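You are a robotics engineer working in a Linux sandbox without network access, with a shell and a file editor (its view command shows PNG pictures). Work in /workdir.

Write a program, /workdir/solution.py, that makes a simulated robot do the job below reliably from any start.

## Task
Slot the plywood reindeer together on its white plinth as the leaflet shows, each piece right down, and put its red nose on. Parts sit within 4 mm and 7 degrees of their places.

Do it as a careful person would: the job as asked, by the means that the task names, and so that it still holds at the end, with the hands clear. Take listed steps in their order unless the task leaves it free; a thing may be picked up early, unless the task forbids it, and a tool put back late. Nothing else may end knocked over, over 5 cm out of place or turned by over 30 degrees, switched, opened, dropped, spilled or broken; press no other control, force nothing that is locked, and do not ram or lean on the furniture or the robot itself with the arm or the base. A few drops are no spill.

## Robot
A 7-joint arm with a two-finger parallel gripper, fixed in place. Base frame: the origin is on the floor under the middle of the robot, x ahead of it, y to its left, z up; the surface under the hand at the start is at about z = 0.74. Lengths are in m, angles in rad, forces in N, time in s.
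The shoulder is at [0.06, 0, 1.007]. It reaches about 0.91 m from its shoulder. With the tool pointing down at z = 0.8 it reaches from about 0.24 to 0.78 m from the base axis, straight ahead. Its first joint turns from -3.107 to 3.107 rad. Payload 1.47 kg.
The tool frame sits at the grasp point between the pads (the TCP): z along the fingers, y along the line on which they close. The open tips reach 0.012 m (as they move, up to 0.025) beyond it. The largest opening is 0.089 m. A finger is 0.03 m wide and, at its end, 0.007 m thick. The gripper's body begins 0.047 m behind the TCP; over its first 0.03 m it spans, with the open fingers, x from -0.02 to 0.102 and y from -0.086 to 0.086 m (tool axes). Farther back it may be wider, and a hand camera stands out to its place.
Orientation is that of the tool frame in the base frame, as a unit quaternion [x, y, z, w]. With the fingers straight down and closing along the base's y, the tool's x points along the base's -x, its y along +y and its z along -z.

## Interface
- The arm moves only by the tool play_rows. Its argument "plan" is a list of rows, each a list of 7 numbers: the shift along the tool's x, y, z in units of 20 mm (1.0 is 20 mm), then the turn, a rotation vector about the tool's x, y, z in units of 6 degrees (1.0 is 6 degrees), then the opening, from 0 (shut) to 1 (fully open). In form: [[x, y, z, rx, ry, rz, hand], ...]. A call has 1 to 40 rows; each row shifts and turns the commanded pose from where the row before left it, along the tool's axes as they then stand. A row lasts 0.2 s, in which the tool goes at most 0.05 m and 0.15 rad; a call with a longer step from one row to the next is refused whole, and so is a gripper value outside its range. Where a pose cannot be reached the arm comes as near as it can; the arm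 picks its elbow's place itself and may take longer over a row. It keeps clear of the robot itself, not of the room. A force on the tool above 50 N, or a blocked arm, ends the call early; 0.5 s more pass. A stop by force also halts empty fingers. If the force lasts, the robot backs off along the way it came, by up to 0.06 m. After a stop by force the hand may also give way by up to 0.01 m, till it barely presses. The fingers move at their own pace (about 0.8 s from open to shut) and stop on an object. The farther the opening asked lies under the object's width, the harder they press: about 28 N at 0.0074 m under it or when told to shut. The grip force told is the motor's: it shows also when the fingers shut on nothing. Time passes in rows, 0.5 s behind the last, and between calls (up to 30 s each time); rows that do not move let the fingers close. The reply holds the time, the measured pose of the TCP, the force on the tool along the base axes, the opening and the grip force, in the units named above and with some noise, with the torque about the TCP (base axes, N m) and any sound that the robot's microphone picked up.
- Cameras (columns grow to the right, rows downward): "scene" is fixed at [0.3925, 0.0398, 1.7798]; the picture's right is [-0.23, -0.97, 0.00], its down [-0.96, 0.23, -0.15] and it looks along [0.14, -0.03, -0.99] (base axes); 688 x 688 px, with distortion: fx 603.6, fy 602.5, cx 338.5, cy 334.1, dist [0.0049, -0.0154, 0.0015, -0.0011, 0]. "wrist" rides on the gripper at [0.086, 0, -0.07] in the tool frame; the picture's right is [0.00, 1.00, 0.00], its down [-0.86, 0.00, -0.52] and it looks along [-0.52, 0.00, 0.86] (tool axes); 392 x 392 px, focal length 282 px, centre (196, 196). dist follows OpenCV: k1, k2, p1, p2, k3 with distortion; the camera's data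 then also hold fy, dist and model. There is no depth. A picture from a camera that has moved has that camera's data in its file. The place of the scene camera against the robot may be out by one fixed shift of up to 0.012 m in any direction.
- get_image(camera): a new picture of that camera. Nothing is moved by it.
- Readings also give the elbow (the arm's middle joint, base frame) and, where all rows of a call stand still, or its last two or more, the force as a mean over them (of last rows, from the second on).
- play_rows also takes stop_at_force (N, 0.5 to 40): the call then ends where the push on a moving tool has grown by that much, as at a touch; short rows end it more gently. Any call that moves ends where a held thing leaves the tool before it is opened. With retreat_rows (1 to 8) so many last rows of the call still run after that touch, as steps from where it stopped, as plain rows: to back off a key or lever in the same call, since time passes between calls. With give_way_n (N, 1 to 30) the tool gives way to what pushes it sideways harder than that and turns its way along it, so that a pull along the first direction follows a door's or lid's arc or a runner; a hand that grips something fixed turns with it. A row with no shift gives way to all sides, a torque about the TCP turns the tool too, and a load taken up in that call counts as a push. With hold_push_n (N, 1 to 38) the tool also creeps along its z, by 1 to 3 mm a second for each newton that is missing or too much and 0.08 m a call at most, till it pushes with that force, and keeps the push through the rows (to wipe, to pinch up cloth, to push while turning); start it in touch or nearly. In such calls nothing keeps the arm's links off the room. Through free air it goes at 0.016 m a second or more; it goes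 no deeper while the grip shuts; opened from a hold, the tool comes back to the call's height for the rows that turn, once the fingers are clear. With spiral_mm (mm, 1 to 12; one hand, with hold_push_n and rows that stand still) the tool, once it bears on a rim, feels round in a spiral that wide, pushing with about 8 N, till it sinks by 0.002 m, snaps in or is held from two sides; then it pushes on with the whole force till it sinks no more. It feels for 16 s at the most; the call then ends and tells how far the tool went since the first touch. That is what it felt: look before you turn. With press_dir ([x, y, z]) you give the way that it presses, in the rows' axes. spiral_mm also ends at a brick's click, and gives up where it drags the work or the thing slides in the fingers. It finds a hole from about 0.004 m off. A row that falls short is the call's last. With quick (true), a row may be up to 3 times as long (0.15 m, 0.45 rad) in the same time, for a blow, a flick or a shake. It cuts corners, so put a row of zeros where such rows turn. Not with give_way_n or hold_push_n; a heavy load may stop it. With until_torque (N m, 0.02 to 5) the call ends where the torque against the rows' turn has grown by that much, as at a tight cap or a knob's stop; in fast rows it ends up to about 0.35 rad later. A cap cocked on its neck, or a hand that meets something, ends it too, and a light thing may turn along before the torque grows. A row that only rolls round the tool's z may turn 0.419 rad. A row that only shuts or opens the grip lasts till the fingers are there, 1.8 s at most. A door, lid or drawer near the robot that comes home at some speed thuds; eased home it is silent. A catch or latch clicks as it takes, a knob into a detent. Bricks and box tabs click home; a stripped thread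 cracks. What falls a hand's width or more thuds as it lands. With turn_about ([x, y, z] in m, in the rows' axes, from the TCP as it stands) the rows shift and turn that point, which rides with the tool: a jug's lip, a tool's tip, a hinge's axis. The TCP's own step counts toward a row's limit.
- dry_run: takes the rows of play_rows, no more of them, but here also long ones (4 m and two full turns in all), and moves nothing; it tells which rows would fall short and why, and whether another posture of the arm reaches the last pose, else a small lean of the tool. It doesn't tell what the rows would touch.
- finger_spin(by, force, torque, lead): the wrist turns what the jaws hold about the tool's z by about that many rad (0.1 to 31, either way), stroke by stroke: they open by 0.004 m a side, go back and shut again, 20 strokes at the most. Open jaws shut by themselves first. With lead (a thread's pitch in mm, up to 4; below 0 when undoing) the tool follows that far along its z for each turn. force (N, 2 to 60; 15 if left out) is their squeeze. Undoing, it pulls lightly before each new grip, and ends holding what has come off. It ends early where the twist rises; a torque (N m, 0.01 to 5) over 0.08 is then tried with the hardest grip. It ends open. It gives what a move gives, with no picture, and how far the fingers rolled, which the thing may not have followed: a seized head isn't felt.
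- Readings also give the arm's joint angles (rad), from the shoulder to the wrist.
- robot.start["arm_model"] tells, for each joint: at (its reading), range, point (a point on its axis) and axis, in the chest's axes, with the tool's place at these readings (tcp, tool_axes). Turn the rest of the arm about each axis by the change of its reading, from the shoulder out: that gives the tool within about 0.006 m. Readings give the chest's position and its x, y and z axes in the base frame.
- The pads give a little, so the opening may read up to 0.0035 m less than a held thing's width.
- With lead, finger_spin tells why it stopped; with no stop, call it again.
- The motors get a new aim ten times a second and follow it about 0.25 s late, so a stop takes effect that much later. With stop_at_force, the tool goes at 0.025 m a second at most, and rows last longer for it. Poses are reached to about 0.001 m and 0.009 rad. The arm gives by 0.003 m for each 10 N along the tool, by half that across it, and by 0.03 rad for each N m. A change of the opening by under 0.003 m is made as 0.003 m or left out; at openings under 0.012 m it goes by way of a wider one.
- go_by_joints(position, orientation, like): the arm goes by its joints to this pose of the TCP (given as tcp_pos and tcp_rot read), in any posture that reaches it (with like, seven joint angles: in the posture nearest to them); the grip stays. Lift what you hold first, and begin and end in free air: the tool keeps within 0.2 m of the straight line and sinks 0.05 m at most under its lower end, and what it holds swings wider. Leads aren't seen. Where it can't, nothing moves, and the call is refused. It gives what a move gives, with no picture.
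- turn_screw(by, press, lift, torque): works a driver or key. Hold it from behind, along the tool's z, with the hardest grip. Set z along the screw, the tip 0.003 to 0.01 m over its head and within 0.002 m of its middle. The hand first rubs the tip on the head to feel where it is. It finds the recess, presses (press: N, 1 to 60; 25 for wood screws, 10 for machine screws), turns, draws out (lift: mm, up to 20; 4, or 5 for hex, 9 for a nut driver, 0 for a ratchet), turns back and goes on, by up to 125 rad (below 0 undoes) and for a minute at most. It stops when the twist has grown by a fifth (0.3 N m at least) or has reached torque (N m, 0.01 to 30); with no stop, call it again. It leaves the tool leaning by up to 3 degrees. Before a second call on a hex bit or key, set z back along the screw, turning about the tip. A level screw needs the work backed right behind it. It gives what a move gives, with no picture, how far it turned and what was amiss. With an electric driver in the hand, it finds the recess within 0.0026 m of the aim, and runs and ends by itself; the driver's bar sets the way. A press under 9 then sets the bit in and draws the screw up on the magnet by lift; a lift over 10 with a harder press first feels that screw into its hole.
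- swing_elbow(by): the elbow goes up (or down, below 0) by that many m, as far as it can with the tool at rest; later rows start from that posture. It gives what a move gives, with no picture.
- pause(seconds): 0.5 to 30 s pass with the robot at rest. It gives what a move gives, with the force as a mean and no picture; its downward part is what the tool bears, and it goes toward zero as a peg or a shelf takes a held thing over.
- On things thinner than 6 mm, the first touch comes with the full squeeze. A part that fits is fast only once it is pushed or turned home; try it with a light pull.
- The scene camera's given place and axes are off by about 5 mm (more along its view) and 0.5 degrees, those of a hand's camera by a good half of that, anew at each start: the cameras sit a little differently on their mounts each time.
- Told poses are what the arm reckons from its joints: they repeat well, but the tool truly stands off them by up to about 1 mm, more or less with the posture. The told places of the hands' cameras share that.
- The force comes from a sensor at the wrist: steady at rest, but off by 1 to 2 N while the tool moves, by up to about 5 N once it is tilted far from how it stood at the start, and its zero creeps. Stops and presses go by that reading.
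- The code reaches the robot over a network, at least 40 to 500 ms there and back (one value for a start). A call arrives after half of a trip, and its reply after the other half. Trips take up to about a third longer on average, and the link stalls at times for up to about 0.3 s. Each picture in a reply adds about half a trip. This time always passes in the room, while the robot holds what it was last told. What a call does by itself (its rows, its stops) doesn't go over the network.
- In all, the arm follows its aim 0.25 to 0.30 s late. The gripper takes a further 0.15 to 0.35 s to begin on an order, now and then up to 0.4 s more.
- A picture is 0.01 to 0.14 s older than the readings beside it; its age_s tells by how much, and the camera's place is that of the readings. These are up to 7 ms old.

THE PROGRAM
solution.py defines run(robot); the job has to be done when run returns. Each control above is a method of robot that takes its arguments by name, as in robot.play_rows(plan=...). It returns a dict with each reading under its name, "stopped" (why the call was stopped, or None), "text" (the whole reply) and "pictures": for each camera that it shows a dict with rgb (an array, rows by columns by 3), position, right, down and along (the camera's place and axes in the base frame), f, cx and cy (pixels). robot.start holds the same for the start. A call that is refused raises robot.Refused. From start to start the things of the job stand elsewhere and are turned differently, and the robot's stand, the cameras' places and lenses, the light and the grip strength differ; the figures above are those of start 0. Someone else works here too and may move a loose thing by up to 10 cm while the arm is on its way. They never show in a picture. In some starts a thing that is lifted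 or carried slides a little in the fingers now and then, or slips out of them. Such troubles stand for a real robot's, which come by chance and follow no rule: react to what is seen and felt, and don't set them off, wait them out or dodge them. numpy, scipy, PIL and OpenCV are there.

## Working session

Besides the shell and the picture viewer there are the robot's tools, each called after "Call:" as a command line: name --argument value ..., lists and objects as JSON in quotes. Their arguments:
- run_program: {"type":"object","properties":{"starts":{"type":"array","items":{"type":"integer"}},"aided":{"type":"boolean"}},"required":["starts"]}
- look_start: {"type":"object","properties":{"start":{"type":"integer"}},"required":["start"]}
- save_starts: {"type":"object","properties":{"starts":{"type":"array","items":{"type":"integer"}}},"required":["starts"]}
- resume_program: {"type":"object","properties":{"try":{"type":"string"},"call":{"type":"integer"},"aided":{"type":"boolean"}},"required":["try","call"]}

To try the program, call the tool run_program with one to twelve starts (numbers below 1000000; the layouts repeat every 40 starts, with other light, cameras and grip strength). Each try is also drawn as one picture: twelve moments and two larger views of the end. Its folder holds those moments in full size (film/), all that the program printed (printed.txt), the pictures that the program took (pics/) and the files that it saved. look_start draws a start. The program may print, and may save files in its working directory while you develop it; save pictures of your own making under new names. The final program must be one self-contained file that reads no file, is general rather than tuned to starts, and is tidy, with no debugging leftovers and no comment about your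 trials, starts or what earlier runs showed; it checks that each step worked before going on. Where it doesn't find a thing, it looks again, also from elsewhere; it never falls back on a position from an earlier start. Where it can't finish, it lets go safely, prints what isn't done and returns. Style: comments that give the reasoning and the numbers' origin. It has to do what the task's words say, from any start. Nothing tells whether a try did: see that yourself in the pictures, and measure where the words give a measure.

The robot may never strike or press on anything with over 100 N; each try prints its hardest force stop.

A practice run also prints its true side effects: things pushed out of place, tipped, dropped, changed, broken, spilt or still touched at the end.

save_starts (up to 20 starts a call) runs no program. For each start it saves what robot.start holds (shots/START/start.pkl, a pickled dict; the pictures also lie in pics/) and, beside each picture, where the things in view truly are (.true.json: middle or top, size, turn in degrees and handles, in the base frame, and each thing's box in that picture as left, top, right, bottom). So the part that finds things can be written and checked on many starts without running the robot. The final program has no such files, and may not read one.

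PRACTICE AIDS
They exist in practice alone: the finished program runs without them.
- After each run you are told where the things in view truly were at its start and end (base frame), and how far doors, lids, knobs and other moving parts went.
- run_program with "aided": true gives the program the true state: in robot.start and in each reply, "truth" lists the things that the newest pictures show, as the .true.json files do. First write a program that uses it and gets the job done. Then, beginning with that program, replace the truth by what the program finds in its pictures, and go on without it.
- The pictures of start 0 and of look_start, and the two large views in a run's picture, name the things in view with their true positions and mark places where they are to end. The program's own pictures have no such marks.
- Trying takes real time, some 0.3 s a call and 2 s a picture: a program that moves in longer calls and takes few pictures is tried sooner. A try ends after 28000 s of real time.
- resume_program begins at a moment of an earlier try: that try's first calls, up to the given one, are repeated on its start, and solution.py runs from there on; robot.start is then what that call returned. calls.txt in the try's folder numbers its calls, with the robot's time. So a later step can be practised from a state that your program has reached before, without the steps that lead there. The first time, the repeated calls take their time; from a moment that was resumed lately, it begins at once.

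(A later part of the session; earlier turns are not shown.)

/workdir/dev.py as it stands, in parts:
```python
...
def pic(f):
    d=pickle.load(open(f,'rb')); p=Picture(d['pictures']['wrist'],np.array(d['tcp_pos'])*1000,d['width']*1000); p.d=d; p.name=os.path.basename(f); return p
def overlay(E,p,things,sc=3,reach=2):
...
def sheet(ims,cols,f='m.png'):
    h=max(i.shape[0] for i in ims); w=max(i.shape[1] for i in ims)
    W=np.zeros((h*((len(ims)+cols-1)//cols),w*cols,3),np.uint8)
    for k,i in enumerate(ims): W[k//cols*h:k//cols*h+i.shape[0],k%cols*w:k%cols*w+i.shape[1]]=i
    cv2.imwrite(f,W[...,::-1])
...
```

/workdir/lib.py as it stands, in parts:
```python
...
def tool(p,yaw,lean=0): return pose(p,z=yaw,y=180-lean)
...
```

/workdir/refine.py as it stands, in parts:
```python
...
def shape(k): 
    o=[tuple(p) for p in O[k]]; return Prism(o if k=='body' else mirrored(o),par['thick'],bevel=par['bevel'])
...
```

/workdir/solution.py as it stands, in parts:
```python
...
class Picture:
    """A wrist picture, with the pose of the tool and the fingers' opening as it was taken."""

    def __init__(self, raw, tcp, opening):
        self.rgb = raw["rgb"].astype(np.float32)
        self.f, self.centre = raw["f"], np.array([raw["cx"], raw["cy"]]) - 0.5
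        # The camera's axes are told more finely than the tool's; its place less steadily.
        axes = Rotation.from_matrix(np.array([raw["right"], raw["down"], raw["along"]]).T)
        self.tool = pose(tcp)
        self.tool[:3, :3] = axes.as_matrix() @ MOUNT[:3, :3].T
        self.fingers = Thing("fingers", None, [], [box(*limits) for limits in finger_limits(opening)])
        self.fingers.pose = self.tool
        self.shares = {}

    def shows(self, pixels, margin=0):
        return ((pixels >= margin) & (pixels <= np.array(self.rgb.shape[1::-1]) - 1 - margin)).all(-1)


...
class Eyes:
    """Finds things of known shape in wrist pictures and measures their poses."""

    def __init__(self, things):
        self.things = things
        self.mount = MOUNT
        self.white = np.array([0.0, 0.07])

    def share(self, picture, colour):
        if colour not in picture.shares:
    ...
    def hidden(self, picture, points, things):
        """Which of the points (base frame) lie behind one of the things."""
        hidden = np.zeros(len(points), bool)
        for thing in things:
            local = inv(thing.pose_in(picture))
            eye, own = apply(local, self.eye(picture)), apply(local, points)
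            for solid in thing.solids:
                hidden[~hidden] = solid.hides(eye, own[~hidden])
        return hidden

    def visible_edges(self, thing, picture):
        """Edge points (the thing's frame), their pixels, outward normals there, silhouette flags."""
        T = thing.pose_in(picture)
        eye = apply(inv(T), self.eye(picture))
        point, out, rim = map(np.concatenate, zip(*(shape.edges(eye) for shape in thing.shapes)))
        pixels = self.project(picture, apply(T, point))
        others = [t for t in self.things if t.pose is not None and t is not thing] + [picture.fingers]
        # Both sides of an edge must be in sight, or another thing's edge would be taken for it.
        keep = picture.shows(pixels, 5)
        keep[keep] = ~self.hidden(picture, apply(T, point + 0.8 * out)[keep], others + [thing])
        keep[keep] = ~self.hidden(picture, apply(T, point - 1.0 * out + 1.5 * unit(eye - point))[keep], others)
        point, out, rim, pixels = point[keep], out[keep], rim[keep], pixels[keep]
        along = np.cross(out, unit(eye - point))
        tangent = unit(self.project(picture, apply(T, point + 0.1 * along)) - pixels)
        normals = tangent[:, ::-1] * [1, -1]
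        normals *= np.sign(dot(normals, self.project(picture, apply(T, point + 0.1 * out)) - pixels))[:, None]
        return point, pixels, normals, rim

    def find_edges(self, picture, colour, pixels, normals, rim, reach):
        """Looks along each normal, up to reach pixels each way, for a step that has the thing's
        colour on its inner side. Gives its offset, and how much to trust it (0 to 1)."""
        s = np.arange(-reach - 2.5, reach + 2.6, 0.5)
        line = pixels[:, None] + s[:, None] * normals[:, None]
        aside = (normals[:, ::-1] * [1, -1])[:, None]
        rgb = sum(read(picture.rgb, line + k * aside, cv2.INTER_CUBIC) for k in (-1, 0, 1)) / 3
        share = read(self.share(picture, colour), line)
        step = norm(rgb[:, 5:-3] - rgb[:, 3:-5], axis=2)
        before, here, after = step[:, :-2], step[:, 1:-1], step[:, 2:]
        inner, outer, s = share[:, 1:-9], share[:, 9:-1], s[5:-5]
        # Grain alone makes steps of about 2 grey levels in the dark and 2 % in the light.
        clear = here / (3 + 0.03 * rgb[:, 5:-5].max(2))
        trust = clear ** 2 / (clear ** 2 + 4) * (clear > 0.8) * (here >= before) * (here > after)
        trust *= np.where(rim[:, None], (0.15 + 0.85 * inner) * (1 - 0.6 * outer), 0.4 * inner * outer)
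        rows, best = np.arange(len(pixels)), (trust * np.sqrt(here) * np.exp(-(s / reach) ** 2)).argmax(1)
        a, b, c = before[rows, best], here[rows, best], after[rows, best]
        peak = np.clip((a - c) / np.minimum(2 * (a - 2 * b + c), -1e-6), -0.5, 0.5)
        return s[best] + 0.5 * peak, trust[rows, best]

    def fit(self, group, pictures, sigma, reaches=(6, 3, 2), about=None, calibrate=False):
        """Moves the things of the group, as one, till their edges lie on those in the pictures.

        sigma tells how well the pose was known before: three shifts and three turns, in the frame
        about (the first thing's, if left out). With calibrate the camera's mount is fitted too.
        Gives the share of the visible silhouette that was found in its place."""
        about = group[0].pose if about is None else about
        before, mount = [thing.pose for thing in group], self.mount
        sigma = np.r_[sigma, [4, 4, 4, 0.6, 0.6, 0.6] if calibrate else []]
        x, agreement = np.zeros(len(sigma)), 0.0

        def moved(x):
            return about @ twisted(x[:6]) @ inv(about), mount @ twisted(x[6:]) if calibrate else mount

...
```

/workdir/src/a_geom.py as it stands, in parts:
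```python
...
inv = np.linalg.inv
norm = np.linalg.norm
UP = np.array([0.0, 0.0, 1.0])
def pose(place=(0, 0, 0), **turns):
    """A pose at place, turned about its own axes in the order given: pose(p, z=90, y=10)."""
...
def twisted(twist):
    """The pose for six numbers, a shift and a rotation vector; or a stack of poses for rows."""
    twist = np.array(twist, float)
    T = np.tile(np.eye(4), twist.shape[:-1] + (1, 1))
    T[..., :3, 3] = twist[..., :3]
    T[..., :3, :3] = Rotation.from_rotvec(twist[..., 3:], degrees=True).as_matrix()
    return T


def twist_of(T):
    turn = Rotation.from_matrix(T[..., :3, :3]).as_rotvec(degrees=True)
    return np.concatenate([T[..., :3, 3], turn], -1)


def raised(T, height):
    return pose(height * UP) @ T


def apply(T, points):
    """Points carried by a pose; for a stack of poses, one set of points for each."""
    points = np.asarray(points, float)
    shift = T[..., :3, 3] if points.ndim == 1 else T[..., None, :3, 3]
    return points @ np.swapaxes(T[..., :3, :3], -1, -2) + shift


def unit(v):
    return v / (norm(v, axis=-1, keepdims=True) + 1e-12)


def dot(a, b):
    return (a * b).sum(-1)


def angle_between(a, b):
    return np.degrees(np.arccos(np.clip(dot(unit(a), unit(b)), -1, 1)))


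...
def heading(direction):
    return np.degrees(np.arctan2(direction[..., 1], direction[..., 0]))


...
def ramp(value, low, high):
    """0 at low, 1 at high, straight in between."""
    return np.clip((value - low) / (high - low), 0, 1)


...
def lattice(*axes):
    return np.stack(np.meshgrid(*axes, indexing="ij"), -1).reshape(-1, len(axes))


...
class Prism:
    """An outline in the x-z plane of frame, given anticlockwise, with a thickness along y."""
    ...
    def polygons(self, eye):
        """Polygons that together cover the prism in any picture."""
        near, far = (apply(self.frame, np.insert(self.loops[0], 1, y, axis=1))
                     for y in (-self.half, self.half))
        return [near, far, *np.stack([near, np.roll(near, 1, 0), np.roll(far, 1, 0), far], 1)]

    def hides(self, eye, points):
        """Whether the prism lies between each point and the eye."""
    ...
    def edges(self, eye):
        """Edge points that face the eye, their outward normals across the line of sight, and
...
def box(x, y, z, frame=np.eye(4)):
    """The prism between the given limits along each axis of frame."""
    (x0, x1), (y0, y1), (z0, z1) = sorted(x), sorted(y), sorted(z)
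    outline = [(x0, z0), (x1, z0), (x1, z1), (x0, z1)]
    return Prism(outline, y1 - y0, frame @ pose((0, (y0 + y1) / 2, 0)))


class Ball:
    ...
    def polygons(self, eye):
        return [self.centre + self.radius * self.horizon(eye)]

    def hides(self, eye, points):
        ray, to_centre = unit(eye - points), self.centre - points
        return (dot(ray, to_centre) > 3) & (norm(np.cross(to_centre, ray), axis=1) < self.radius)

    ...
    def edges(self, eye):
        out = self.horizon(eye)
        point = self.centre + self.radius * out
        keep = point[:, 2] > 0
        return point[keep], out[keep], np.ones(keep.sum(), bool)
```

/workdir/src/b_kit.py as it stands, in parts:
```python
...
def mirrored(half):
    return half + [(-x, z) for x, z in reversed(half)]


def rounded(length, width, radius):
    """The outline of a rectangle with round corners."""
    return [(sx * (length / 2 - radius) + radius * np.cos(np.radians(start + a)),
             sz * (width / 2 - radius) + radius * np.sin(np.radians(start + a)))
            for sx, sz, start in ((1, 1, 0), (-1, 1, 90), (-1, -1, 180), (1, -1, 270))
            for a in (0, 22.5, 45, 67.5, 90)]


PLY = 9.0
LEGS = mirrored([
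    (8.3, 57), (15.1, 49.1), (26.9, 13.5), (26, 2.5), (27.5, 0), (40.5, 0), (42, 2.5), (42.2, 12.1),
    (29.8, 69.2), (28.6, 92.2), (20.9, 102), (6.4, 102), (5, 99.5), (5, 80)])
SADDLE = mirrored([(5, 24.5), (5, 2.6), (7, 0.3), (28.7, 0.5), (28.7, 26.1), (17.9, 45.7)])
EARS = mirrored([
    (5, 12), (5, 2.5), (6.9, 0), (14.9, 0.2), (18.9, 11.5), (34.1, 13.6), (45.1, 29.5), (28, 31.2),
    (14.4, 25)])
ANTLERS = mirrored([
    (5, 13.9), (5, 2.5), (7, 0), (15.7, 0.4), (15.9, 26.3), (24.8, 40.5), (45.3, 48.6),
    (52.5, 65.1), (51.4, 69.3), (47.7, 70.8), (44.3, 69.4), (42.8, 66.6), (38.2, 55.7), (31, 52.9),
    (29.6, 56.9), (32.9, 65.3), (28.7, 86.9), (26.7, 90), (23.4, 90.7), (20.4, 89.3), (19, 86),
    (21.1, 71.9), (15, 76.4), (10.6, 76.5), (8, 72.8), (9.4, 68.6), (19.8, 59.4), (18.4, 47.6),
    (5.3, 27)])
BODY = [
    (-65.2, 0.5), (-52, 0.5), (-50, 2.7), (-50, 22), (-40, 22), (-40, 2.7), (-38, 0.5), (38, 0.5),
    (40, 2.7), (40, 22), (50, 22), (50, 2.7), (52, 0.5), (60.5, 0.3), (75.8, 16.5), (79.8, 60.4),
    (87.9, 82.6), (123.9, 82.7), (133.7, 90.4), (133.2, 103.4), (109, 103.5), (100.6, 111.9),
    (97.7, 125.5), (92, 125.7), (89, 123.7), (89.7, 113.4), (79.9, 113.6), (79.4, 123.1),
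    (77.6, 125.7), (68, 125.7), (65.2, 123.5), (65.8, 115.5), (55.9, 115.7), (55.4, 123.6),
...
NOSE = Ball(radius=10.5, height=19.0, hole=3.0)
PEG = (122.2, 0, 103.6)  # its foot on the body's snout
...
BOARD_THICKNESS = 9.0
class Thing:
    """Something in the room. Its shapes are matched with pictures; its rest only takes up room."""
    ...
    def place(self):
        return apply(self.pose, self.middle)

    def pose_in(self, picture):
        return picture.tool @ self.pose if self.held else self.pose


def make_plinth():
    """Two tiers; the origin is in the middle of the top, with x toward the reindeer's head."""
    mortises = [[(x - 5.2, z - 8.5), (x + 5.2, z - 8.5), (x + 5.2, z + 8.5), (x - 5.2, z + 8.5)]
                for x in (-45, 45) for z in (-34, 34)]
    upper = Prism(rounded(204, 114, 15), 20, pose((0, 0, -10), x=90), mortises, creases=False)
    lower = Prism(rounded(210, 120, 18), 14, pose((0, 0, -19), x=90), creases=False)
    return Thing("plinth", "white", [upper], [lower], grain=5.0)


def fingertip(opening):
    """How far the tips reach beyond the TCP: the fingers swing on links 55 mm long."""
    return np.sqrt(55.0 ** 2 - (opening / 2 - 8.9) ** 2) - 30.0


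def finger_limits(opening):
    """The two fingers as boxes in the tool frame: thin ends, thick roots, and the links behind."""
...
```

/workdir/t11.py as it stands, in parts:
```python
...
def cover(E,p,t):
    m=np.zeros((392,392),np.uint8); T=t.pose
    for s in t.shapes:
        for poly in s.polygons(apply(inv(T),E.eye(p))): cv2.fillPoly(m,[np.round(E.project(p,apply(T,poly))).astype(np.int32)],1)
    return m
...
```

```bash
cd /workdir && cat > src/c_vision.py <<'E'


# --------------------------------------------------------------------------------------------------
# Seeing
# --------------------------------------------------------------------------------------------------

# The wrist camera in the tool frame, as given; its axes are the picture's right, down and along.
MOUNT = pose((86, 0, -70), y=-31.1, z=90)
BOARD_HUE = np.array([0.22, 0.48])


def hues(rgb):
    """log R/G and log G/B, which shade leaves nearly alone."""
    return -np.diff(np.log(rgb + 6), axis=-1)


def colour_share(rgb, colour, white):
    """For each pixel, how surely it has the kit's colour of that name (0 to 1). Counted from
    white, the hues are: board (0.22, 0.48), brown (0.6, 0.63), red (1.5, 0), cream (0.07, 0.24)."""
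    a, b = np.moveaxis(hues(rgb) - white, -1, 0)
    light = rgb.max(-1)
    redness = a - 0.45 * np.maximum(b, 0.15)  # nil for the board, in light as in shade
    if colour == "brown":
        return ramp(redness, 0.10, 0.20) * ramp(a - b, 0.55, 0.35) * ramp(light, 16, 28)
    if colour == "red":
        return ramp(a - np.maximum(b, 0), 0.35, 0.55) * ramp(light, 20, 35)
    if colour == "cream":
        return ramp(b, 0.07, 0.13) * ramp(b, 0.42, 0.34) * ramp(a, 0.25, 0.17) * ramp(light, 40, 70)
    if colour == "board":
        return ramp(b, 0.22, 0.32) * ramp(redness, 0.25, 0.15) * ramp(light, 30, 50)
    return ramp(np.hypot(a, b), 0.28, 0.18) * ramp(light, 70, 120)


class Picture:
    """A wrist picture, with the pose of the tool and the fingers' opening as it was taken."""

    def __init__(self, raw, tcp, opening):
        self.rgb = raw["rgb"].astype(np.float32)
        self.f, self.centre = raw["f"], np.array([raw["cx"], raw["cy"]]) - 0.5
        # The camera's axes are told more finely than the tool's; its place less steadily.
        axes = Rotation.from_matrix(np.array([raw["right"], raw["down"], raw["along"]]).T)
        self.tool = pose(tcp)
        self.tool[:3, :3] = axes.as_matrix() @ MOUNT[:3, :3].T
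        self.fingers = Thing("fingers", None, [], [box(*b) for b in finger_limits(opening)])
        self.fingers.pose = self.tool
        self.shares = {}

    def shows(self, pixels, margin=0):
        last = np.array(self.rgb.shape[1::-1]) - 1
        return ((pixels >= margin) & (pixels <= last - margin)).all(-1)


def read(image, pixels, smooth=cv2.INTER_LINEAR):
    """The image's values at a table of pixel positions; nil outside it."""
    return cv2.remap(image, pixels.astype(np.float32), None, smooth)


class Eyes:
    """Finds things of known shape in wrist pictures and measures their poses."""

    def __init__(self, things):
        self.things = things
        self.mount = MOUNT
        self.white = np.array([0.03, 0.09])  # the hue of white in middling light, till it is measured
        self.dice = np.random.default_rng(0)

    def share(self, picture, colour):
        key = colour, tuple(self.white)
        if key not in picture.shares:
            smooth = cv2.GaussianBlur(picture.rgb, (0, 0), 0.6)
            picture.shares[key] = colour_share(smooth, colour, self.white).astype(np.float32)
        return picture.shares[key]

    def eye(self, picture):
        return apply(picture.tool, self.mount[:3, 3])

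    def project(self, picture, points, mount=None):
        p = apply(inv(picture.tool @ (self.mount if mount is None else mount)), points)
        return p[..., :2] / np.maximum(p[..., 2:], 1) * picture.f + picture.centre

    def others(self, thing):
        return [other for other in self.things if other.pose is not None and other is not thing]

    def hidden(self, picture, points, things):
        """Which of the points (base frame) lie behind one of the things."""
        hidden = np.zeros(len(points), bool)
        for thing in things:
            local = inv(thing.pose_in(picture))
            eye, own = apply(local, self.eye(picture)), apply(local, points)
            for solid in thing.solids:
                hidden[~hidden] = solid.hides(eye, own[~hidden])
        return hidden

    def covered(self, picture, things):
        """The pixels that the things cover, and one more all round."""
        mask = np.zeros(picture.rgb.shape[:2], np.uint8)
        for thing in things:
            T = thing.pose_in(picture)
            for solid in thing.solids:
                for polygon in solid.polygons(apply(inv(T), self.eye(picture))):
                    pixels = np.clip(self.project(picture, apply(T, polygon)), -9999, 9999)
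                    cv2.fillPoly(mask, [pixels.round().astype(np.int32)], 1)
        return cv2.dilate(mask, np.ones((3, 3), np.uint8)) > 0

    # Finding, by colour ---------------------------------------------------------------------------

    def evidence(self, thing, picture):
        """Per pixel: up to 1 where it has the thing's colour, -0.6 where not, and 0 where the
        fingers or another piece may hide it or be mistaken for it."""
        pieces = [other for other in self.others(thing) if isinstance(other, Piece)]
        free = ~self.covered(picture, [picture.fingers, *pieces])
        return (1.6 * self.share(picture, thing.colour) - 0.6) * free

    def top_view(self, pictures, images, xs, ys, height):
        """The images' mean on a level plane, as a table over xs and ys; 0 where none shows it."""
        points = lattice(xs, ys, [height]).reshape(len(xs), len(ys), 3)
        total = count = 0
        for picture, image in zip(pictures, images):
            pixels = self.project(picture, points)
            free = (~self.covered(picture, [picture.fingers])).astype(np.float32)
            total, count = total + read(image * free, pixels), count + read(free, pixels)
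        return total / np.maximum(count, 1)

    def find_slab(self, thing, pictures, height):
        """Puts the thing on the level patch of its colour and size that has other colours all
        round it. Its x points to the robot's right, its y away from the robot."""
        cell, (length, width) = 5.0, thing.shapes[0].high / 5.0
        xs, ys = np.arange(150, 1000, cell), np.arange(-700, 700, cell)
        shares = [self.share(picture, thing.colour) for picture in pictures]
        image, best = self.top_view(pictures, shares, xs, ys, height), -np.inf
        offsets = np.arange(-int(1.3 * length) - 5, int(1.3 * length) + 6)
        grid = lattice(offsets, offsets, [0]).reshape(len(offsets), -1, 3)
        for yaw in np.arange(-180, 0, 2):
            x, y, _ = np.moveaxis(abs(apply(pose(z=-yaw), grid)), -1, 0)
            outside = np.maximum(x - length, y - width)
            inner, ring = outside < 0, (outside >= 0) & (outside < 5)
            match = cv2.filter2D(image, -1, inner / inner.sum() - ring / ring.sum())
            if match.max() > best:
                best, (i, j) = match.max(), np.unravel_index(match.argmax(), match.shape)
                thing.pose = pose((xs[i], ys[j], height), z=yaw)
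        return best

    def balance_white(self, board, pictures):
        """Takes the colour cast from the board, since the white plinth is often overexposed."""
        pixels = [picture.rgb[self.covered(picture, [board]) & (self.share(picture, "board") > 0.5)]
                  for picture in pictures]
        self.white = np.median(hues(np.vstack(pixels)), 0) - BOARD_HUE

    def guesses(self, piece, pictures, places):
        """Poses to start a search from: at those of the places that have the piece's colour in all
        pictures that show them; a third upright, a third lying flat, a third turned anyhow."""
        votes = np.zeros(len(places))
        for picture in pictures:
            wide = cv2.dilate(self.evidence(piece, picture), np.ones((3, 3), np.uint8))
            seen = np.concatenate([read(wide, self.project(picture, part[None]))[0]
                                   for part in np.array_split(places, len(places) // 30000 + 1)])
            votes += np.where(seen < 0, 3 * seen, seen)
        if votes.max() < 0.5:
            return np.zeros((0, 4, 4))
        chance = ramp(votes / votes.max(), 0.3, 1) ** 2
        count = 3000
        tilts = np.vstack([np.zeros((count, 3)), self.dice.choice([-90, 90], (count, 1)) * [1, 0, 0],
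                           Rotation.random(count, self.dice).as_rotvec(degrees=True)])
        spins = self.dice.uniform(0, 360, (3 * count, 1)) * UP
        middles = self.dice.choice(places, 3 * count, p=chance / chance.sum())
        return twisted(np.c_[middles, spins]) @ twisted(np.c_[0 * tilts, tilts]) @ pose(-piece.middle)

    def overlap(self, thing, poses, pictures, images):
        """For each pose, the sum of the images over the pixels that the thing would cover."""
        (points, areas), total = thing.patches, 0
        for picture, image in zip(pictures, images):
            T = inv(self.mount if thing.held else picture.tool @ self.mount) @ poses
            p = apply(T, points)
            depth = np.maximum(p[..., 2], 30)
            size = np.maximum(-dot(areas @ np.swapaxes(T[:, :3, :3], 1, 2), p), 0) / depth ** 3
            pixels = p[..., :2] / depth[..., None] * picture.f + picture.centre
            total = total + dot(size, read(image, pixels)) * picture.f ** 2
        return total

    def search(self, piece, pictures, poses, spread):
        """Improves the best of the poses by random steps (spread: three shifts and three turns),
        fits the edges of the best few, and keeps the one whose edges agree best. Gives that share."""
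        sharp = [self.evidence(piece, picture) for picture in pictures]
        soft = [cv2.GaussianBlur(image, (0, 0), 1.5) for image in sharp]
        scores = self.overlap(piece, poses, pictures, soft)
        for scale, count, images in ((1, 30, soft), (0.5, 14, soft), (0.25, 7, sharp), (0.12, 4, sharp)):
            poses = piece.distinct(poses[np.argsort(-scores)[:600]], count)
            for _ in range(4):
                steps = self.dice.normal(size=(len(poses), 40, 6)) * spread * scale
                steps[:, 0] = 0
                middles = twisted(np.c_[apply(poses, piece.middle), np.zeros((len(poses), 3))])
                trials = middles[:, None] @ twisted(steps) @ (inv(middles) @ poses)[:, None]
                tried = self.overlap(piece, trials.reshape(-1, 4, 4), pictures, images).reshape(-1, 40)
                poses, scores = trials[np.arange(len(poses)), tried.argmax(1)], tried.max(1)
        results = []
        for piece.pose in poses[scores > 0.7 * scores.max()]:
            agreement = self.fit([piece], pictures, np.multiply(spread, 0.4), about=pose(piece.place))
            score = self.overlap(piece, piece.pose[None], pictures, sharp)[0]
            results.append((agreement * score, agreement, piece.pose))
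        _, agreement, piece.pose = max(results, key=lambda r: r[0], default=(0, 0.0, poses[0]))
        return agreement

    # Measuring, by edges --------------------------------------------------------------------------

    def visible_edges(self, thing, picture):
        """Edge points (the thing's frame), their pixels, outward normals there, silhouette flags."""
        T = thing.pose_in(picture)
        eye = apply(inv(T), self.eye(picture))
        point, out, rim = map(np.concatenate, zip(*(shape.edges(eye) for shape in thing.shapes)))
        pixels, sight = self.project(picture, apply(T, point)), unit(eye - point)
        others = [*self.others(thing), picture.fingers]
        # Both sides of an edge must be in sight, or another thing's edge would be taken for it.
        keep = picture.shows(pixels, 5)
        keep[keep] = ~self.hidden(picture, apply(T, point + 0.8 * out)[keep], [*others, thing])
        keep[keep] = ~self.hidden(picture, apply(T, point - out + 1.5 * sight)[keep], others)
        point, out, rim, pixels = point[keep], out[keep], rim[keep], pixels[keep]
        along = np.cross(out, sight[keep])
        normals = unit(self.project(picture, apply(T, point + 0.1 * along)) - pixels)[:, ::-1] * [1, -1]
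        outward = self.project(picture, apply(T, point + 0.1 * out)) - pixels
        return point, pixels, normals * np.sign(dot(normals, outward))[:, None], rim

    def find_edges(self, picture, colour, pixels, normals, rim, reach):
        """Looks along each normal, up to reach pixels each way, for a step that has the thing's
        colour on its inner side. Gives its offset, and how much to trust it (0 to 1)."""
        s = np.arange(-reach - 2.5, reach + 2.6, 0.5)
        line = pixels[:, None] + s[:, None] * normals[:, None]
        aside = (normals[:, ::-1] * [1, -1])[:, None]
        rgb = sum(read(picture.rgb, line + k * aside, cv2.INTER_CUBIC) for k in (-1, 0, 1)) / 3
        share = read(self.share(picture, colour), line)
        step = norm(rgb[:, 5:-3] - rgb[:, 3:-5], axis=2)
        before, here, after = step[:, :-2], step[:, 1:-1], step[:, 2:]
        inner, outer, s = share[:, 1:-9], share[:, 9:-1], s[5:-5]
        # Grain alone makes steps of about 2 grey levels in the dark and 2 % in the light.
        clear = here / (3 + 0.03 * rgb[:, 5:-5].max(2))
        trust = clear ** 2 / (clear ** 2 + 4) * (clear > 0.8) * (here >= before) * (here > after)
        trust *= np.where(rim[:, None], (0.15 + 0.85 * inner) * (1 - 0.6 * outer), 0.4 * inner * outer)
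        rows, best = np.arange(len(pixels)), (trust * here ** 0.5 * np.exp(-(s / reach) ** 2)).argmax(1)
        a, b, c = before[rows, best], here[rows, best], after[rows, best]
        peak = np.clip((a - c) / np.minimum(2 * (a - 2 * b + c), -1e-6), -0.5, 0.5)
        return s[best] + 0.5 * peak, trust[rows, best]

    def fit(self, group, pictures, sigma, reaches=(6, 3, 2), about=None, calibrate=False):
        """Moves the things of the group, as one, till their edges lie on those in the pictures.

        sigma tells how well the pose was known before: three shifts and three turns, in the frame
        about (the first thing's, if left out). With calibrate the camera's mount is fitted too.
        Gives the share of the visible silhouette that was found in its place."""
        about = group[0].pose if about is None else about
        before, mount = [thing.pose for thing in group], self.mount
        sigma = np.r_[sigma, [4, 4, 4, 0.6, 0.6, 0.6] if calibrate else []]
        x, agreement = np.zeros(len(sigma)), 0.0

        def moved(x):
            return about @ twisted(x[:6]) @ inv(about), mount @ twisted(x[6:]) if calibrate else mount

        def misses(x):
            move, camera = moved(x)
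            return np.concatenate([
                dot(self.project(picture, apply(parent @ move, points), camera) - found, normals)
                for picture, parent, points, found, normals, _, _ in seen])

        for reach in reaches:
            seen = []
            for picture in pictures:
                for thing, first in zip(group, before):
                    points, pixels, normals, rim = self.visible_edges(thing, picture)
                    if len(points):
                        offset, trust = self.find_edges(picture, thing.colour, pixels, normals, rim, reach)
                        parent = picture.tool if thing.held else np.eye(4)
                        found = pixels + offset[:, None] * normals
                        seen.append((picture, parent, apply(first, points), found, normals, trust, rim))
            if not seen:
                return 0.0
            trust, rim = np.concatenate([s[5] for s in seen]), np.concatenate([s[6] for s in seen])
            miss = misses(x)
            slopes = np.stack([(misses(x + 0.01 * e) - miss) / 0.01 for e in np.eye(len(x))], 1)
            # An edge is found to 0.2 px, but its neighbours share its error: each counts as 1 px.
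            change = np.zeros(len(x))
            for width in np.geomspace(reach, reach / 4, 6):
                weight = trust / (1 + ((miss + slopes @ change) / width) ** 2) ** 2
                normal = slopes.T @ (weight[:, None] * slopes) + np.diag(sigma ** -2.0)
                change = -np.linalg.solve(normal, slopes.T @ (weight * miss) + x / sigma ** 2)
            x = x + change
            move, self.mount = moved(x)
            for thing, first in zip(group, before):
                thing.pose = move @ first
            good = (abs(miss + slopes @ change) < 1.0) & (trust > 0.2)
            agreement = good[rim].sum() / max(rim.sum(), 20)
        return agreement
E
python3 - <<'E'
s=open('/workdir/src/b_kit.py').read()
old=s[s.index('def make_plinth'):s.index('def fingertip')]
new='''class Piece(Thing):
    """A part to be put on. It ends at seat in its parent's frame, after sliding down by travel.
    Turned about its upright by any multiple of symmetry (degrees) it is the same."""

    def __init__(self, name, colour, shapes, parent, seat, travel, symmetry, rails=None):
        super().__init__(name, colour, shapes)
        self.parent, self.seat, self.travel, self.rails = parent, seat, travel, rails
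        self.twins = np.array([pose(z=angle) for angle in range(0, 360, symmetry)])

    def distinct(self, poses, count):
        """The first count poses that are unlike all before them, by 12 mm at some point."""
        marks = self.middle + np.diag([35, 35, 35]) * (len(self.twins) <= 2)
        points, kept = apply(poses, marks), []
        left = np.ones(len(poses), bool)
        while left.any() and len(kept) < count:
            kept.append(poses[left.argmax()])
            gaps = norm(points[:, None] - apply(kept[-1] @ self.twins, marks), axis=-1)
            left &= gaps.max(2).min(1) > 12
        return np.array(kept)


def make_kit():
    """The board, the plinth, and the pieces in the leaflet's order. Board and plinth have their
    origins in the middle of their tops; the plinth's x points to the reindeer's head."""
    level = pose(x=90)
    slab = Prism(mirrored([(380, -150), (380, 150)]), BOARD_THICKNESS, raised(level, -4.5), creases=False)
    board = Thing("board", "board", [slab], grain=5.0)
    mortises = [[(x - 5.2, z - 8.5), (x + 5.2, z - 8.5), (x + 5.2, z + 8.5), (x - 5.2, z + 8.5)]
                for x in (-45, 45) for z in (-34, 34)]
    upper = Prism(rounded(204, 114, 15), 20, raised(level, -10), mortises, creases=False)
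    lower = Prism(rounded(210, 120, 18), 14, raised(level, -19), creases=False)
    plinth = Thing("plinth", "white", [upper], [lower], grain=5.0)

    def crosswise(name, colour, outline, parent, x, z, travel, rails):
        return Piece(name, colour, [Prism(outline, PLY)], parent, pose((x, 0, z), z=90), travel, 180, rails)

    body = Piece("body", "brown", [Prism(BODY, PLY)], plinth, pose((0, 0, 46)), 44, 360, (-72, 68, 12))
    return board, plinth, [
        crosswise("front legs", "brown", LEGS, plinth, 45, -12, 12, (-48, 48, 12)),
        crosswise("hind legs", "brown", LEGS, plinth, -45, -12, 12, (-48, 48, 12)),
        body,
        crosswise("saddle", "red", SADDLE, body, -7.7, 20.5, 36, (-32, 32, 9)),
        crosswise("ears", "brown", EARS, body, 60.5, 103.8, 22, (-32, 32, 9)),
        crosswise("antlers", "cream", ANTLERS, body, 84.6, 100.3, 25.5, (-32, 32, 9)),
        Piece("nose", "red", [NOSE], body, pose(PEG), 11, 15)]


'''
open('/workdir/src/b_kit.py','w').write(s.replace(old,new))
E
cat > t12.py <<'E'
from dev import *
PL={0:(582,10),1:(582,-40),3:(632,60),6:(632,60),9:(582,-40),13:(582,10),14:(582,-90),17:(582,10)}
ims=[]
for s,(px,py) in PL.items():
    ps=[pic(f'runs/019_start{s}/sv{i}.pkl') for i in range(5)]
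    board,plinth,pieces=make_kit(); E=Eyes([plinth,*pieces]); t0=time.time()
    m=E.find_slab(board,ps,749); E.balance_white(board,ps); m2=E.find_slab(plinth,ps,775)
    a2=E.fit([plinth],ps,[5,5,10,.1,.1,2],(8,4,2)); a=E.fit([board],ps,[5,5,1,.1,.1,2],(8,4,2))
    print(s,round(m,2),round(a,2),twist_of(board.pose)-[px,py,0,0,0,0],round(m2,2),round(a2,2),twist_of(plinth.pose)-[px,py,0,0,0,0],E.white,round(time.time()-t0,1))
    places=lattice(np.arange(240,px+200,7),np.arange(py-600,py+600,7),np.arange(744,900,7))
    for i in (2,0,1,5,4,3,6):
        p=pieces[i]; t0=time.time(); g=E.guesses(p,ps,places); t1=time.time()
        a=E.search(p,ps,g,[8,8,8,12,12,12])
        print('   ',p.name.ljust(10),round(a,2),p.pose[:3,3]-[px,py,0],round(heading(p.pose[:3,0])),round(angle_between(p.pose[:3,2],UP)),round(t1-t0,1),round(time.time()-t1,1))
    ims+=[overlay(E,p,[plinth,*pieces],1.5) for p in ps[1:4]]
sheet(ims[:6],3)
E
python3 t12.py
```

```text
0 0.76 0.99 [ 54.56   1.25 749.01  -0.05  -0.08 -90.02] 0.93 0.88 [ -1.05   1.08 777.57   0.03   0.   -90.11] [-0.01  0.01] 1.0Traceback (most recent call last):
  File "/workdir/t12.py", line 13, in <module>
    a=E.search(p,ps,g,[8,8,8,12,12,12])
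  File "<string>", line 585, in search
  File "<string>", line 31, in twisted
  File "scipy/spatial/transform/_rotation.pyx", line 1280, in scipy.spatial.transform._rotation.Rotation.from_rotvec
ValueError: Expected `rot_vec` to have shape (3,) or (N, 3), got (30, 40, 3)
```

```bash
cd /workdir && python3 - <<'E'
s=open('/workdir/src/a_geom.py').read()
s=s.replace('''    T = np.tile(np.eye(4), twist.shape[:-1] + (1, 1))
    T[..., :3, 3] = twist[..., :3]
    T[..., :3, :3] = Rotation.from_rotvec(twist[..., 3:], degrees=True).as_matrix()
    return T
''','''    rows = twist.reshape(-1, 6)
    T = np.tile(np.eye(4), (len(rows), 1, 1))
    T[:, :3, 3] = rows[:, :3]
    T[:, :3, :3] = Rotation.from_rotvec(rows[:, 3:], degrees=True).as_matrix()
    return T.reshape(*twist.shape[:-1], 4, 4)
''')
open('/workdir/src/a_geom.py','w').write(s)
E
python3 t12.py
```

```text
0 0.76 0.99 [ 54.56   1.25 749.01  -0.05  -0.08 -90.02] 0.93 0.88 [ -1.05   1.08 777.57   0.03   0.   -90.11] [-0.01  0.01] 1.0
    body       0.78 [114.8  275.89 750.53] -90 1 0.1 0.9
    front legs 0.86 [-15.38 266.05 749.48] 0 0 0.1 0.7
    hind legs  0.89 [-15.5  327.34 748.87] 0 1 0.1 0.6
    antlers    0.39 [ 210.27 -117.61  800.19] -99 70 0.1 0.9
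    ears       0.86 [ -14.71 -316.73  751.09] 0 4 0.1 0.6
    saddle     0.87 [ -16.69 -253.87  749.87] 180 3 0.1 0.7
    nose       1.0 [ 103.13 -228.17  773.62] -74 152 0.1 0.4
1 0.77 0.99 [ 52.09   0.58 744.79  -0.12   0.05 -90.06] 0.9 0.81 [ -3.85   1.07 780.18   0.02   0.01 -90.07] [0.03 0.09] 0.9
    body       0.94 [112.92 275.94 746.66] -90 1 0.1 0.8
    front legs 0.89 [-18.04 265.38 745.81] 180 0 0.1 0.6
    hind legs  0.85 [-18.18 325.7  745.77] 180 0 0.1 0.6
    antlers    0.42 [ 198.26 -196.44  799.97] -102 66 0.1 0.8
    ears       0.82 [ -17.46 -318.44  746.65] -180 3 0.1 0.7
    saddle     0.85 [ -18.45 -255.2   746.43] -180 2 0.1 0.6
    nose       1.0 [ 108.1  -223.59  768.69] -82 132 0.1 0.3
3 0.73 0.98 [ 55.64   0.74 751.09  -0.08  -0.08 -90.02] 0.89 0.93 [  0.22   0.03 778.49   0.01   0.02 -90.08] [0.03 0.13] 0.9
    body       0.79 [115.8  275.04 751.94] -90 0 0.1 0.8
    front legs 0.85 [-14.69 325.45 752.25] 0 0 0.1 0.7
    hind legs  0.87 [-14.47 265.84 752.02] -180 1 0.1 0.6
    antlers    0.6 [-65.1   72.62 782.77] 93 55 0.1 0.9
    ears       0.83 [ -14.95 -320.44  753.08] 0 2 0.1 0.6
    saddle     0.88 [ -14.8  -253.82  752.27] 180 1 0.1 0.7
    nose       0.98 [ 104.47 -228.6   775.77] -15 155 0.1 0.4
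6 0.77 0.98 [ 52.27   2.66 745.99  -0.22   0.29 -89.91] 0.89 0.98 [ -2.71   2.15 771.98   0.02   0.03 -90.01] [0.04 0.04] 1.0
    body       0.8 [111.67 277.71 746.78] -90 0 0.1 0.9
    front legs 0.87 [-19.16 326.83 748.68] 0 1 0.1 0.8
    hind legs  0.84 [-18.63 267.84 747.7 ] 0 1 0.1 0.7
    antlers    0.92 [218.6  -98.76 767.21] 158 79 0.1 0.9
    ears       0.88 [ -17.39 -318.44  745.57] 0 0 0.1 0.8
    saddle     0.85 [ -17.87 -252.65  746.  ] 0 1 0.1 0.8
    nose       0.99 [  97.   -228.58  766.75] 142 121 0.1 0.4
9 0.78 0.96 [ 56.12  -0.51 744.7   -0.03  -0.07 -89.93] 0.89 0.81 [  0.27  -0.42 778.44   0.02  -0.   -89.9 ] [0.   0.05] 1.1
    body       0.86 [116.18 274.29 746.48] -90 0 0.1 1.0
    front legs 0.87 [-14.27 263.92 745.99] -180 0 0.1 0.6
    hind legs  0.9 [-14.32 323.91 745.87] -180 0 0.1 0.7
    antlers    0.39 [ 225.88 -145.5   774.03] -92 55 0.1 1.0
    ears       0.84 [ -13.7  -319.16  750.15] 0 1 0.1 0.6
    saddle     0.63 [   7.06 -253.62  784.34] -5 111 0.1 0.7
    nose       1.0 [ 109.88 -223.16  771.33] -9 150 0.1 0.4
13 0.8 0.9 [ 58.87   2.37 742.09  -0.     0.04 -89.98] 0.91 0.77 [  3.01   1.78 770.73  -0.03  -0.06 -89.81] [0.02 0.08] 1.0
    body       0.87 [119.78 277.47 744.86] -90 1 0.1 0.9
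    front legs 0.83 [-11.75 266.97 743.37] -1 0 0.1 0.8
    hind legs  0.89 [-12.01 326.83 742.99] -180 0 0.1 0.6
    antlers    0.4 [ 217.74 -146.12  776.58] -93 50 0.1 0.8
    ears       0.81 [ -12.5  -315.17  744.15] -180 5 0.1 0.7
    saddle     0.85 [ -12.12 -252.27  743.76] -1 3 0.1 0.7
    nose       0.87 [ 109.3  -228.18  767.24] -148 143 0.1 0.3
14 0.74 0.98 [ 52.41  -1.03 751.97   0.07   0.11 -90.05] 0.91 0.8 [ -3.28   0.8  785.28   0.01   0.01 -89.96] [-0.02  0.03] 0.9
    body       0.86 [114.35 273.96 752.66] -90 1 0.1 0.9
    front legs 0.85 [-17.52 324.99 752.09] 0 0 0.1 0.6
    hind legs  0.8 [-17.58 264.79 751.84] 180 0 0.1 0.6
    antlers    0.38 [ 208.91 -140.29  802.51] -103 65 0.1 0.8
    ears       0.81 [ -18.66 -320.38  752.57] -1 1 0.1 0.6
    saddle     0.76 [   0.7  -255.58  767.86] -175 72 0.1 0.6
    nose       0.95 [  96.49 -219.68  773.45] 71 116 0.1 0.4
17 0.74 0.98 [ 56.4   -1.98 748.82  -0.12   0.01 -89.92] 0.89 0.85 [  0.45  -2.46 776.77  -0.03  -0.06 -89.7 ] [0.1 0.1] 0.9
    body       0.84 [116.71 273.98 749.78] -90 1 0.1 0.8
    front legs 0.85 [-14.82 263.02 748.71] 180 0 0.1 0.7
    hind legs  0.91 [-14.5  323.28 746.76] -1 1 0.1 0.6
    antlers    0.4 [242.95 -70.42 795.54] 92 83 0.1 0.8
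    ears       0.91 [ -15.62 -320.07  753.37] -180 4 0.1 0.7
    saddle     0.79 [ -13.13 -258.27  750.55] -180 2 0.1 0.7
    nose       1.0 [ 100.01 -231.81  771.42] -152 118 0.1 0.3
```

```bash
cd /workdir && cat > t13.py <<'E'
from dev import *
ims=[]
for s in (0,3,6,17):
    ps=[pic(f'runs/019_start{s}/sv{i}.pkl') for i in range(5)]
    board,plinth,pieces=make_kit(); E=Eyes([plinth,*pieces])
    m=E.find_slab(board,ps,749); E.balance_white(board,ps)
    for p in ps[2:4]:
        ims+=[p.rgb.astype(np.uint8)[::-1,::-1],np.dstack([E.share(p,c)*255 for c in('red','cream','brown')]).astype(np.uint8)[::-1,::-1]]
sheet(ims,4)
E
python3 t13.py
```

```text
(no output)
```

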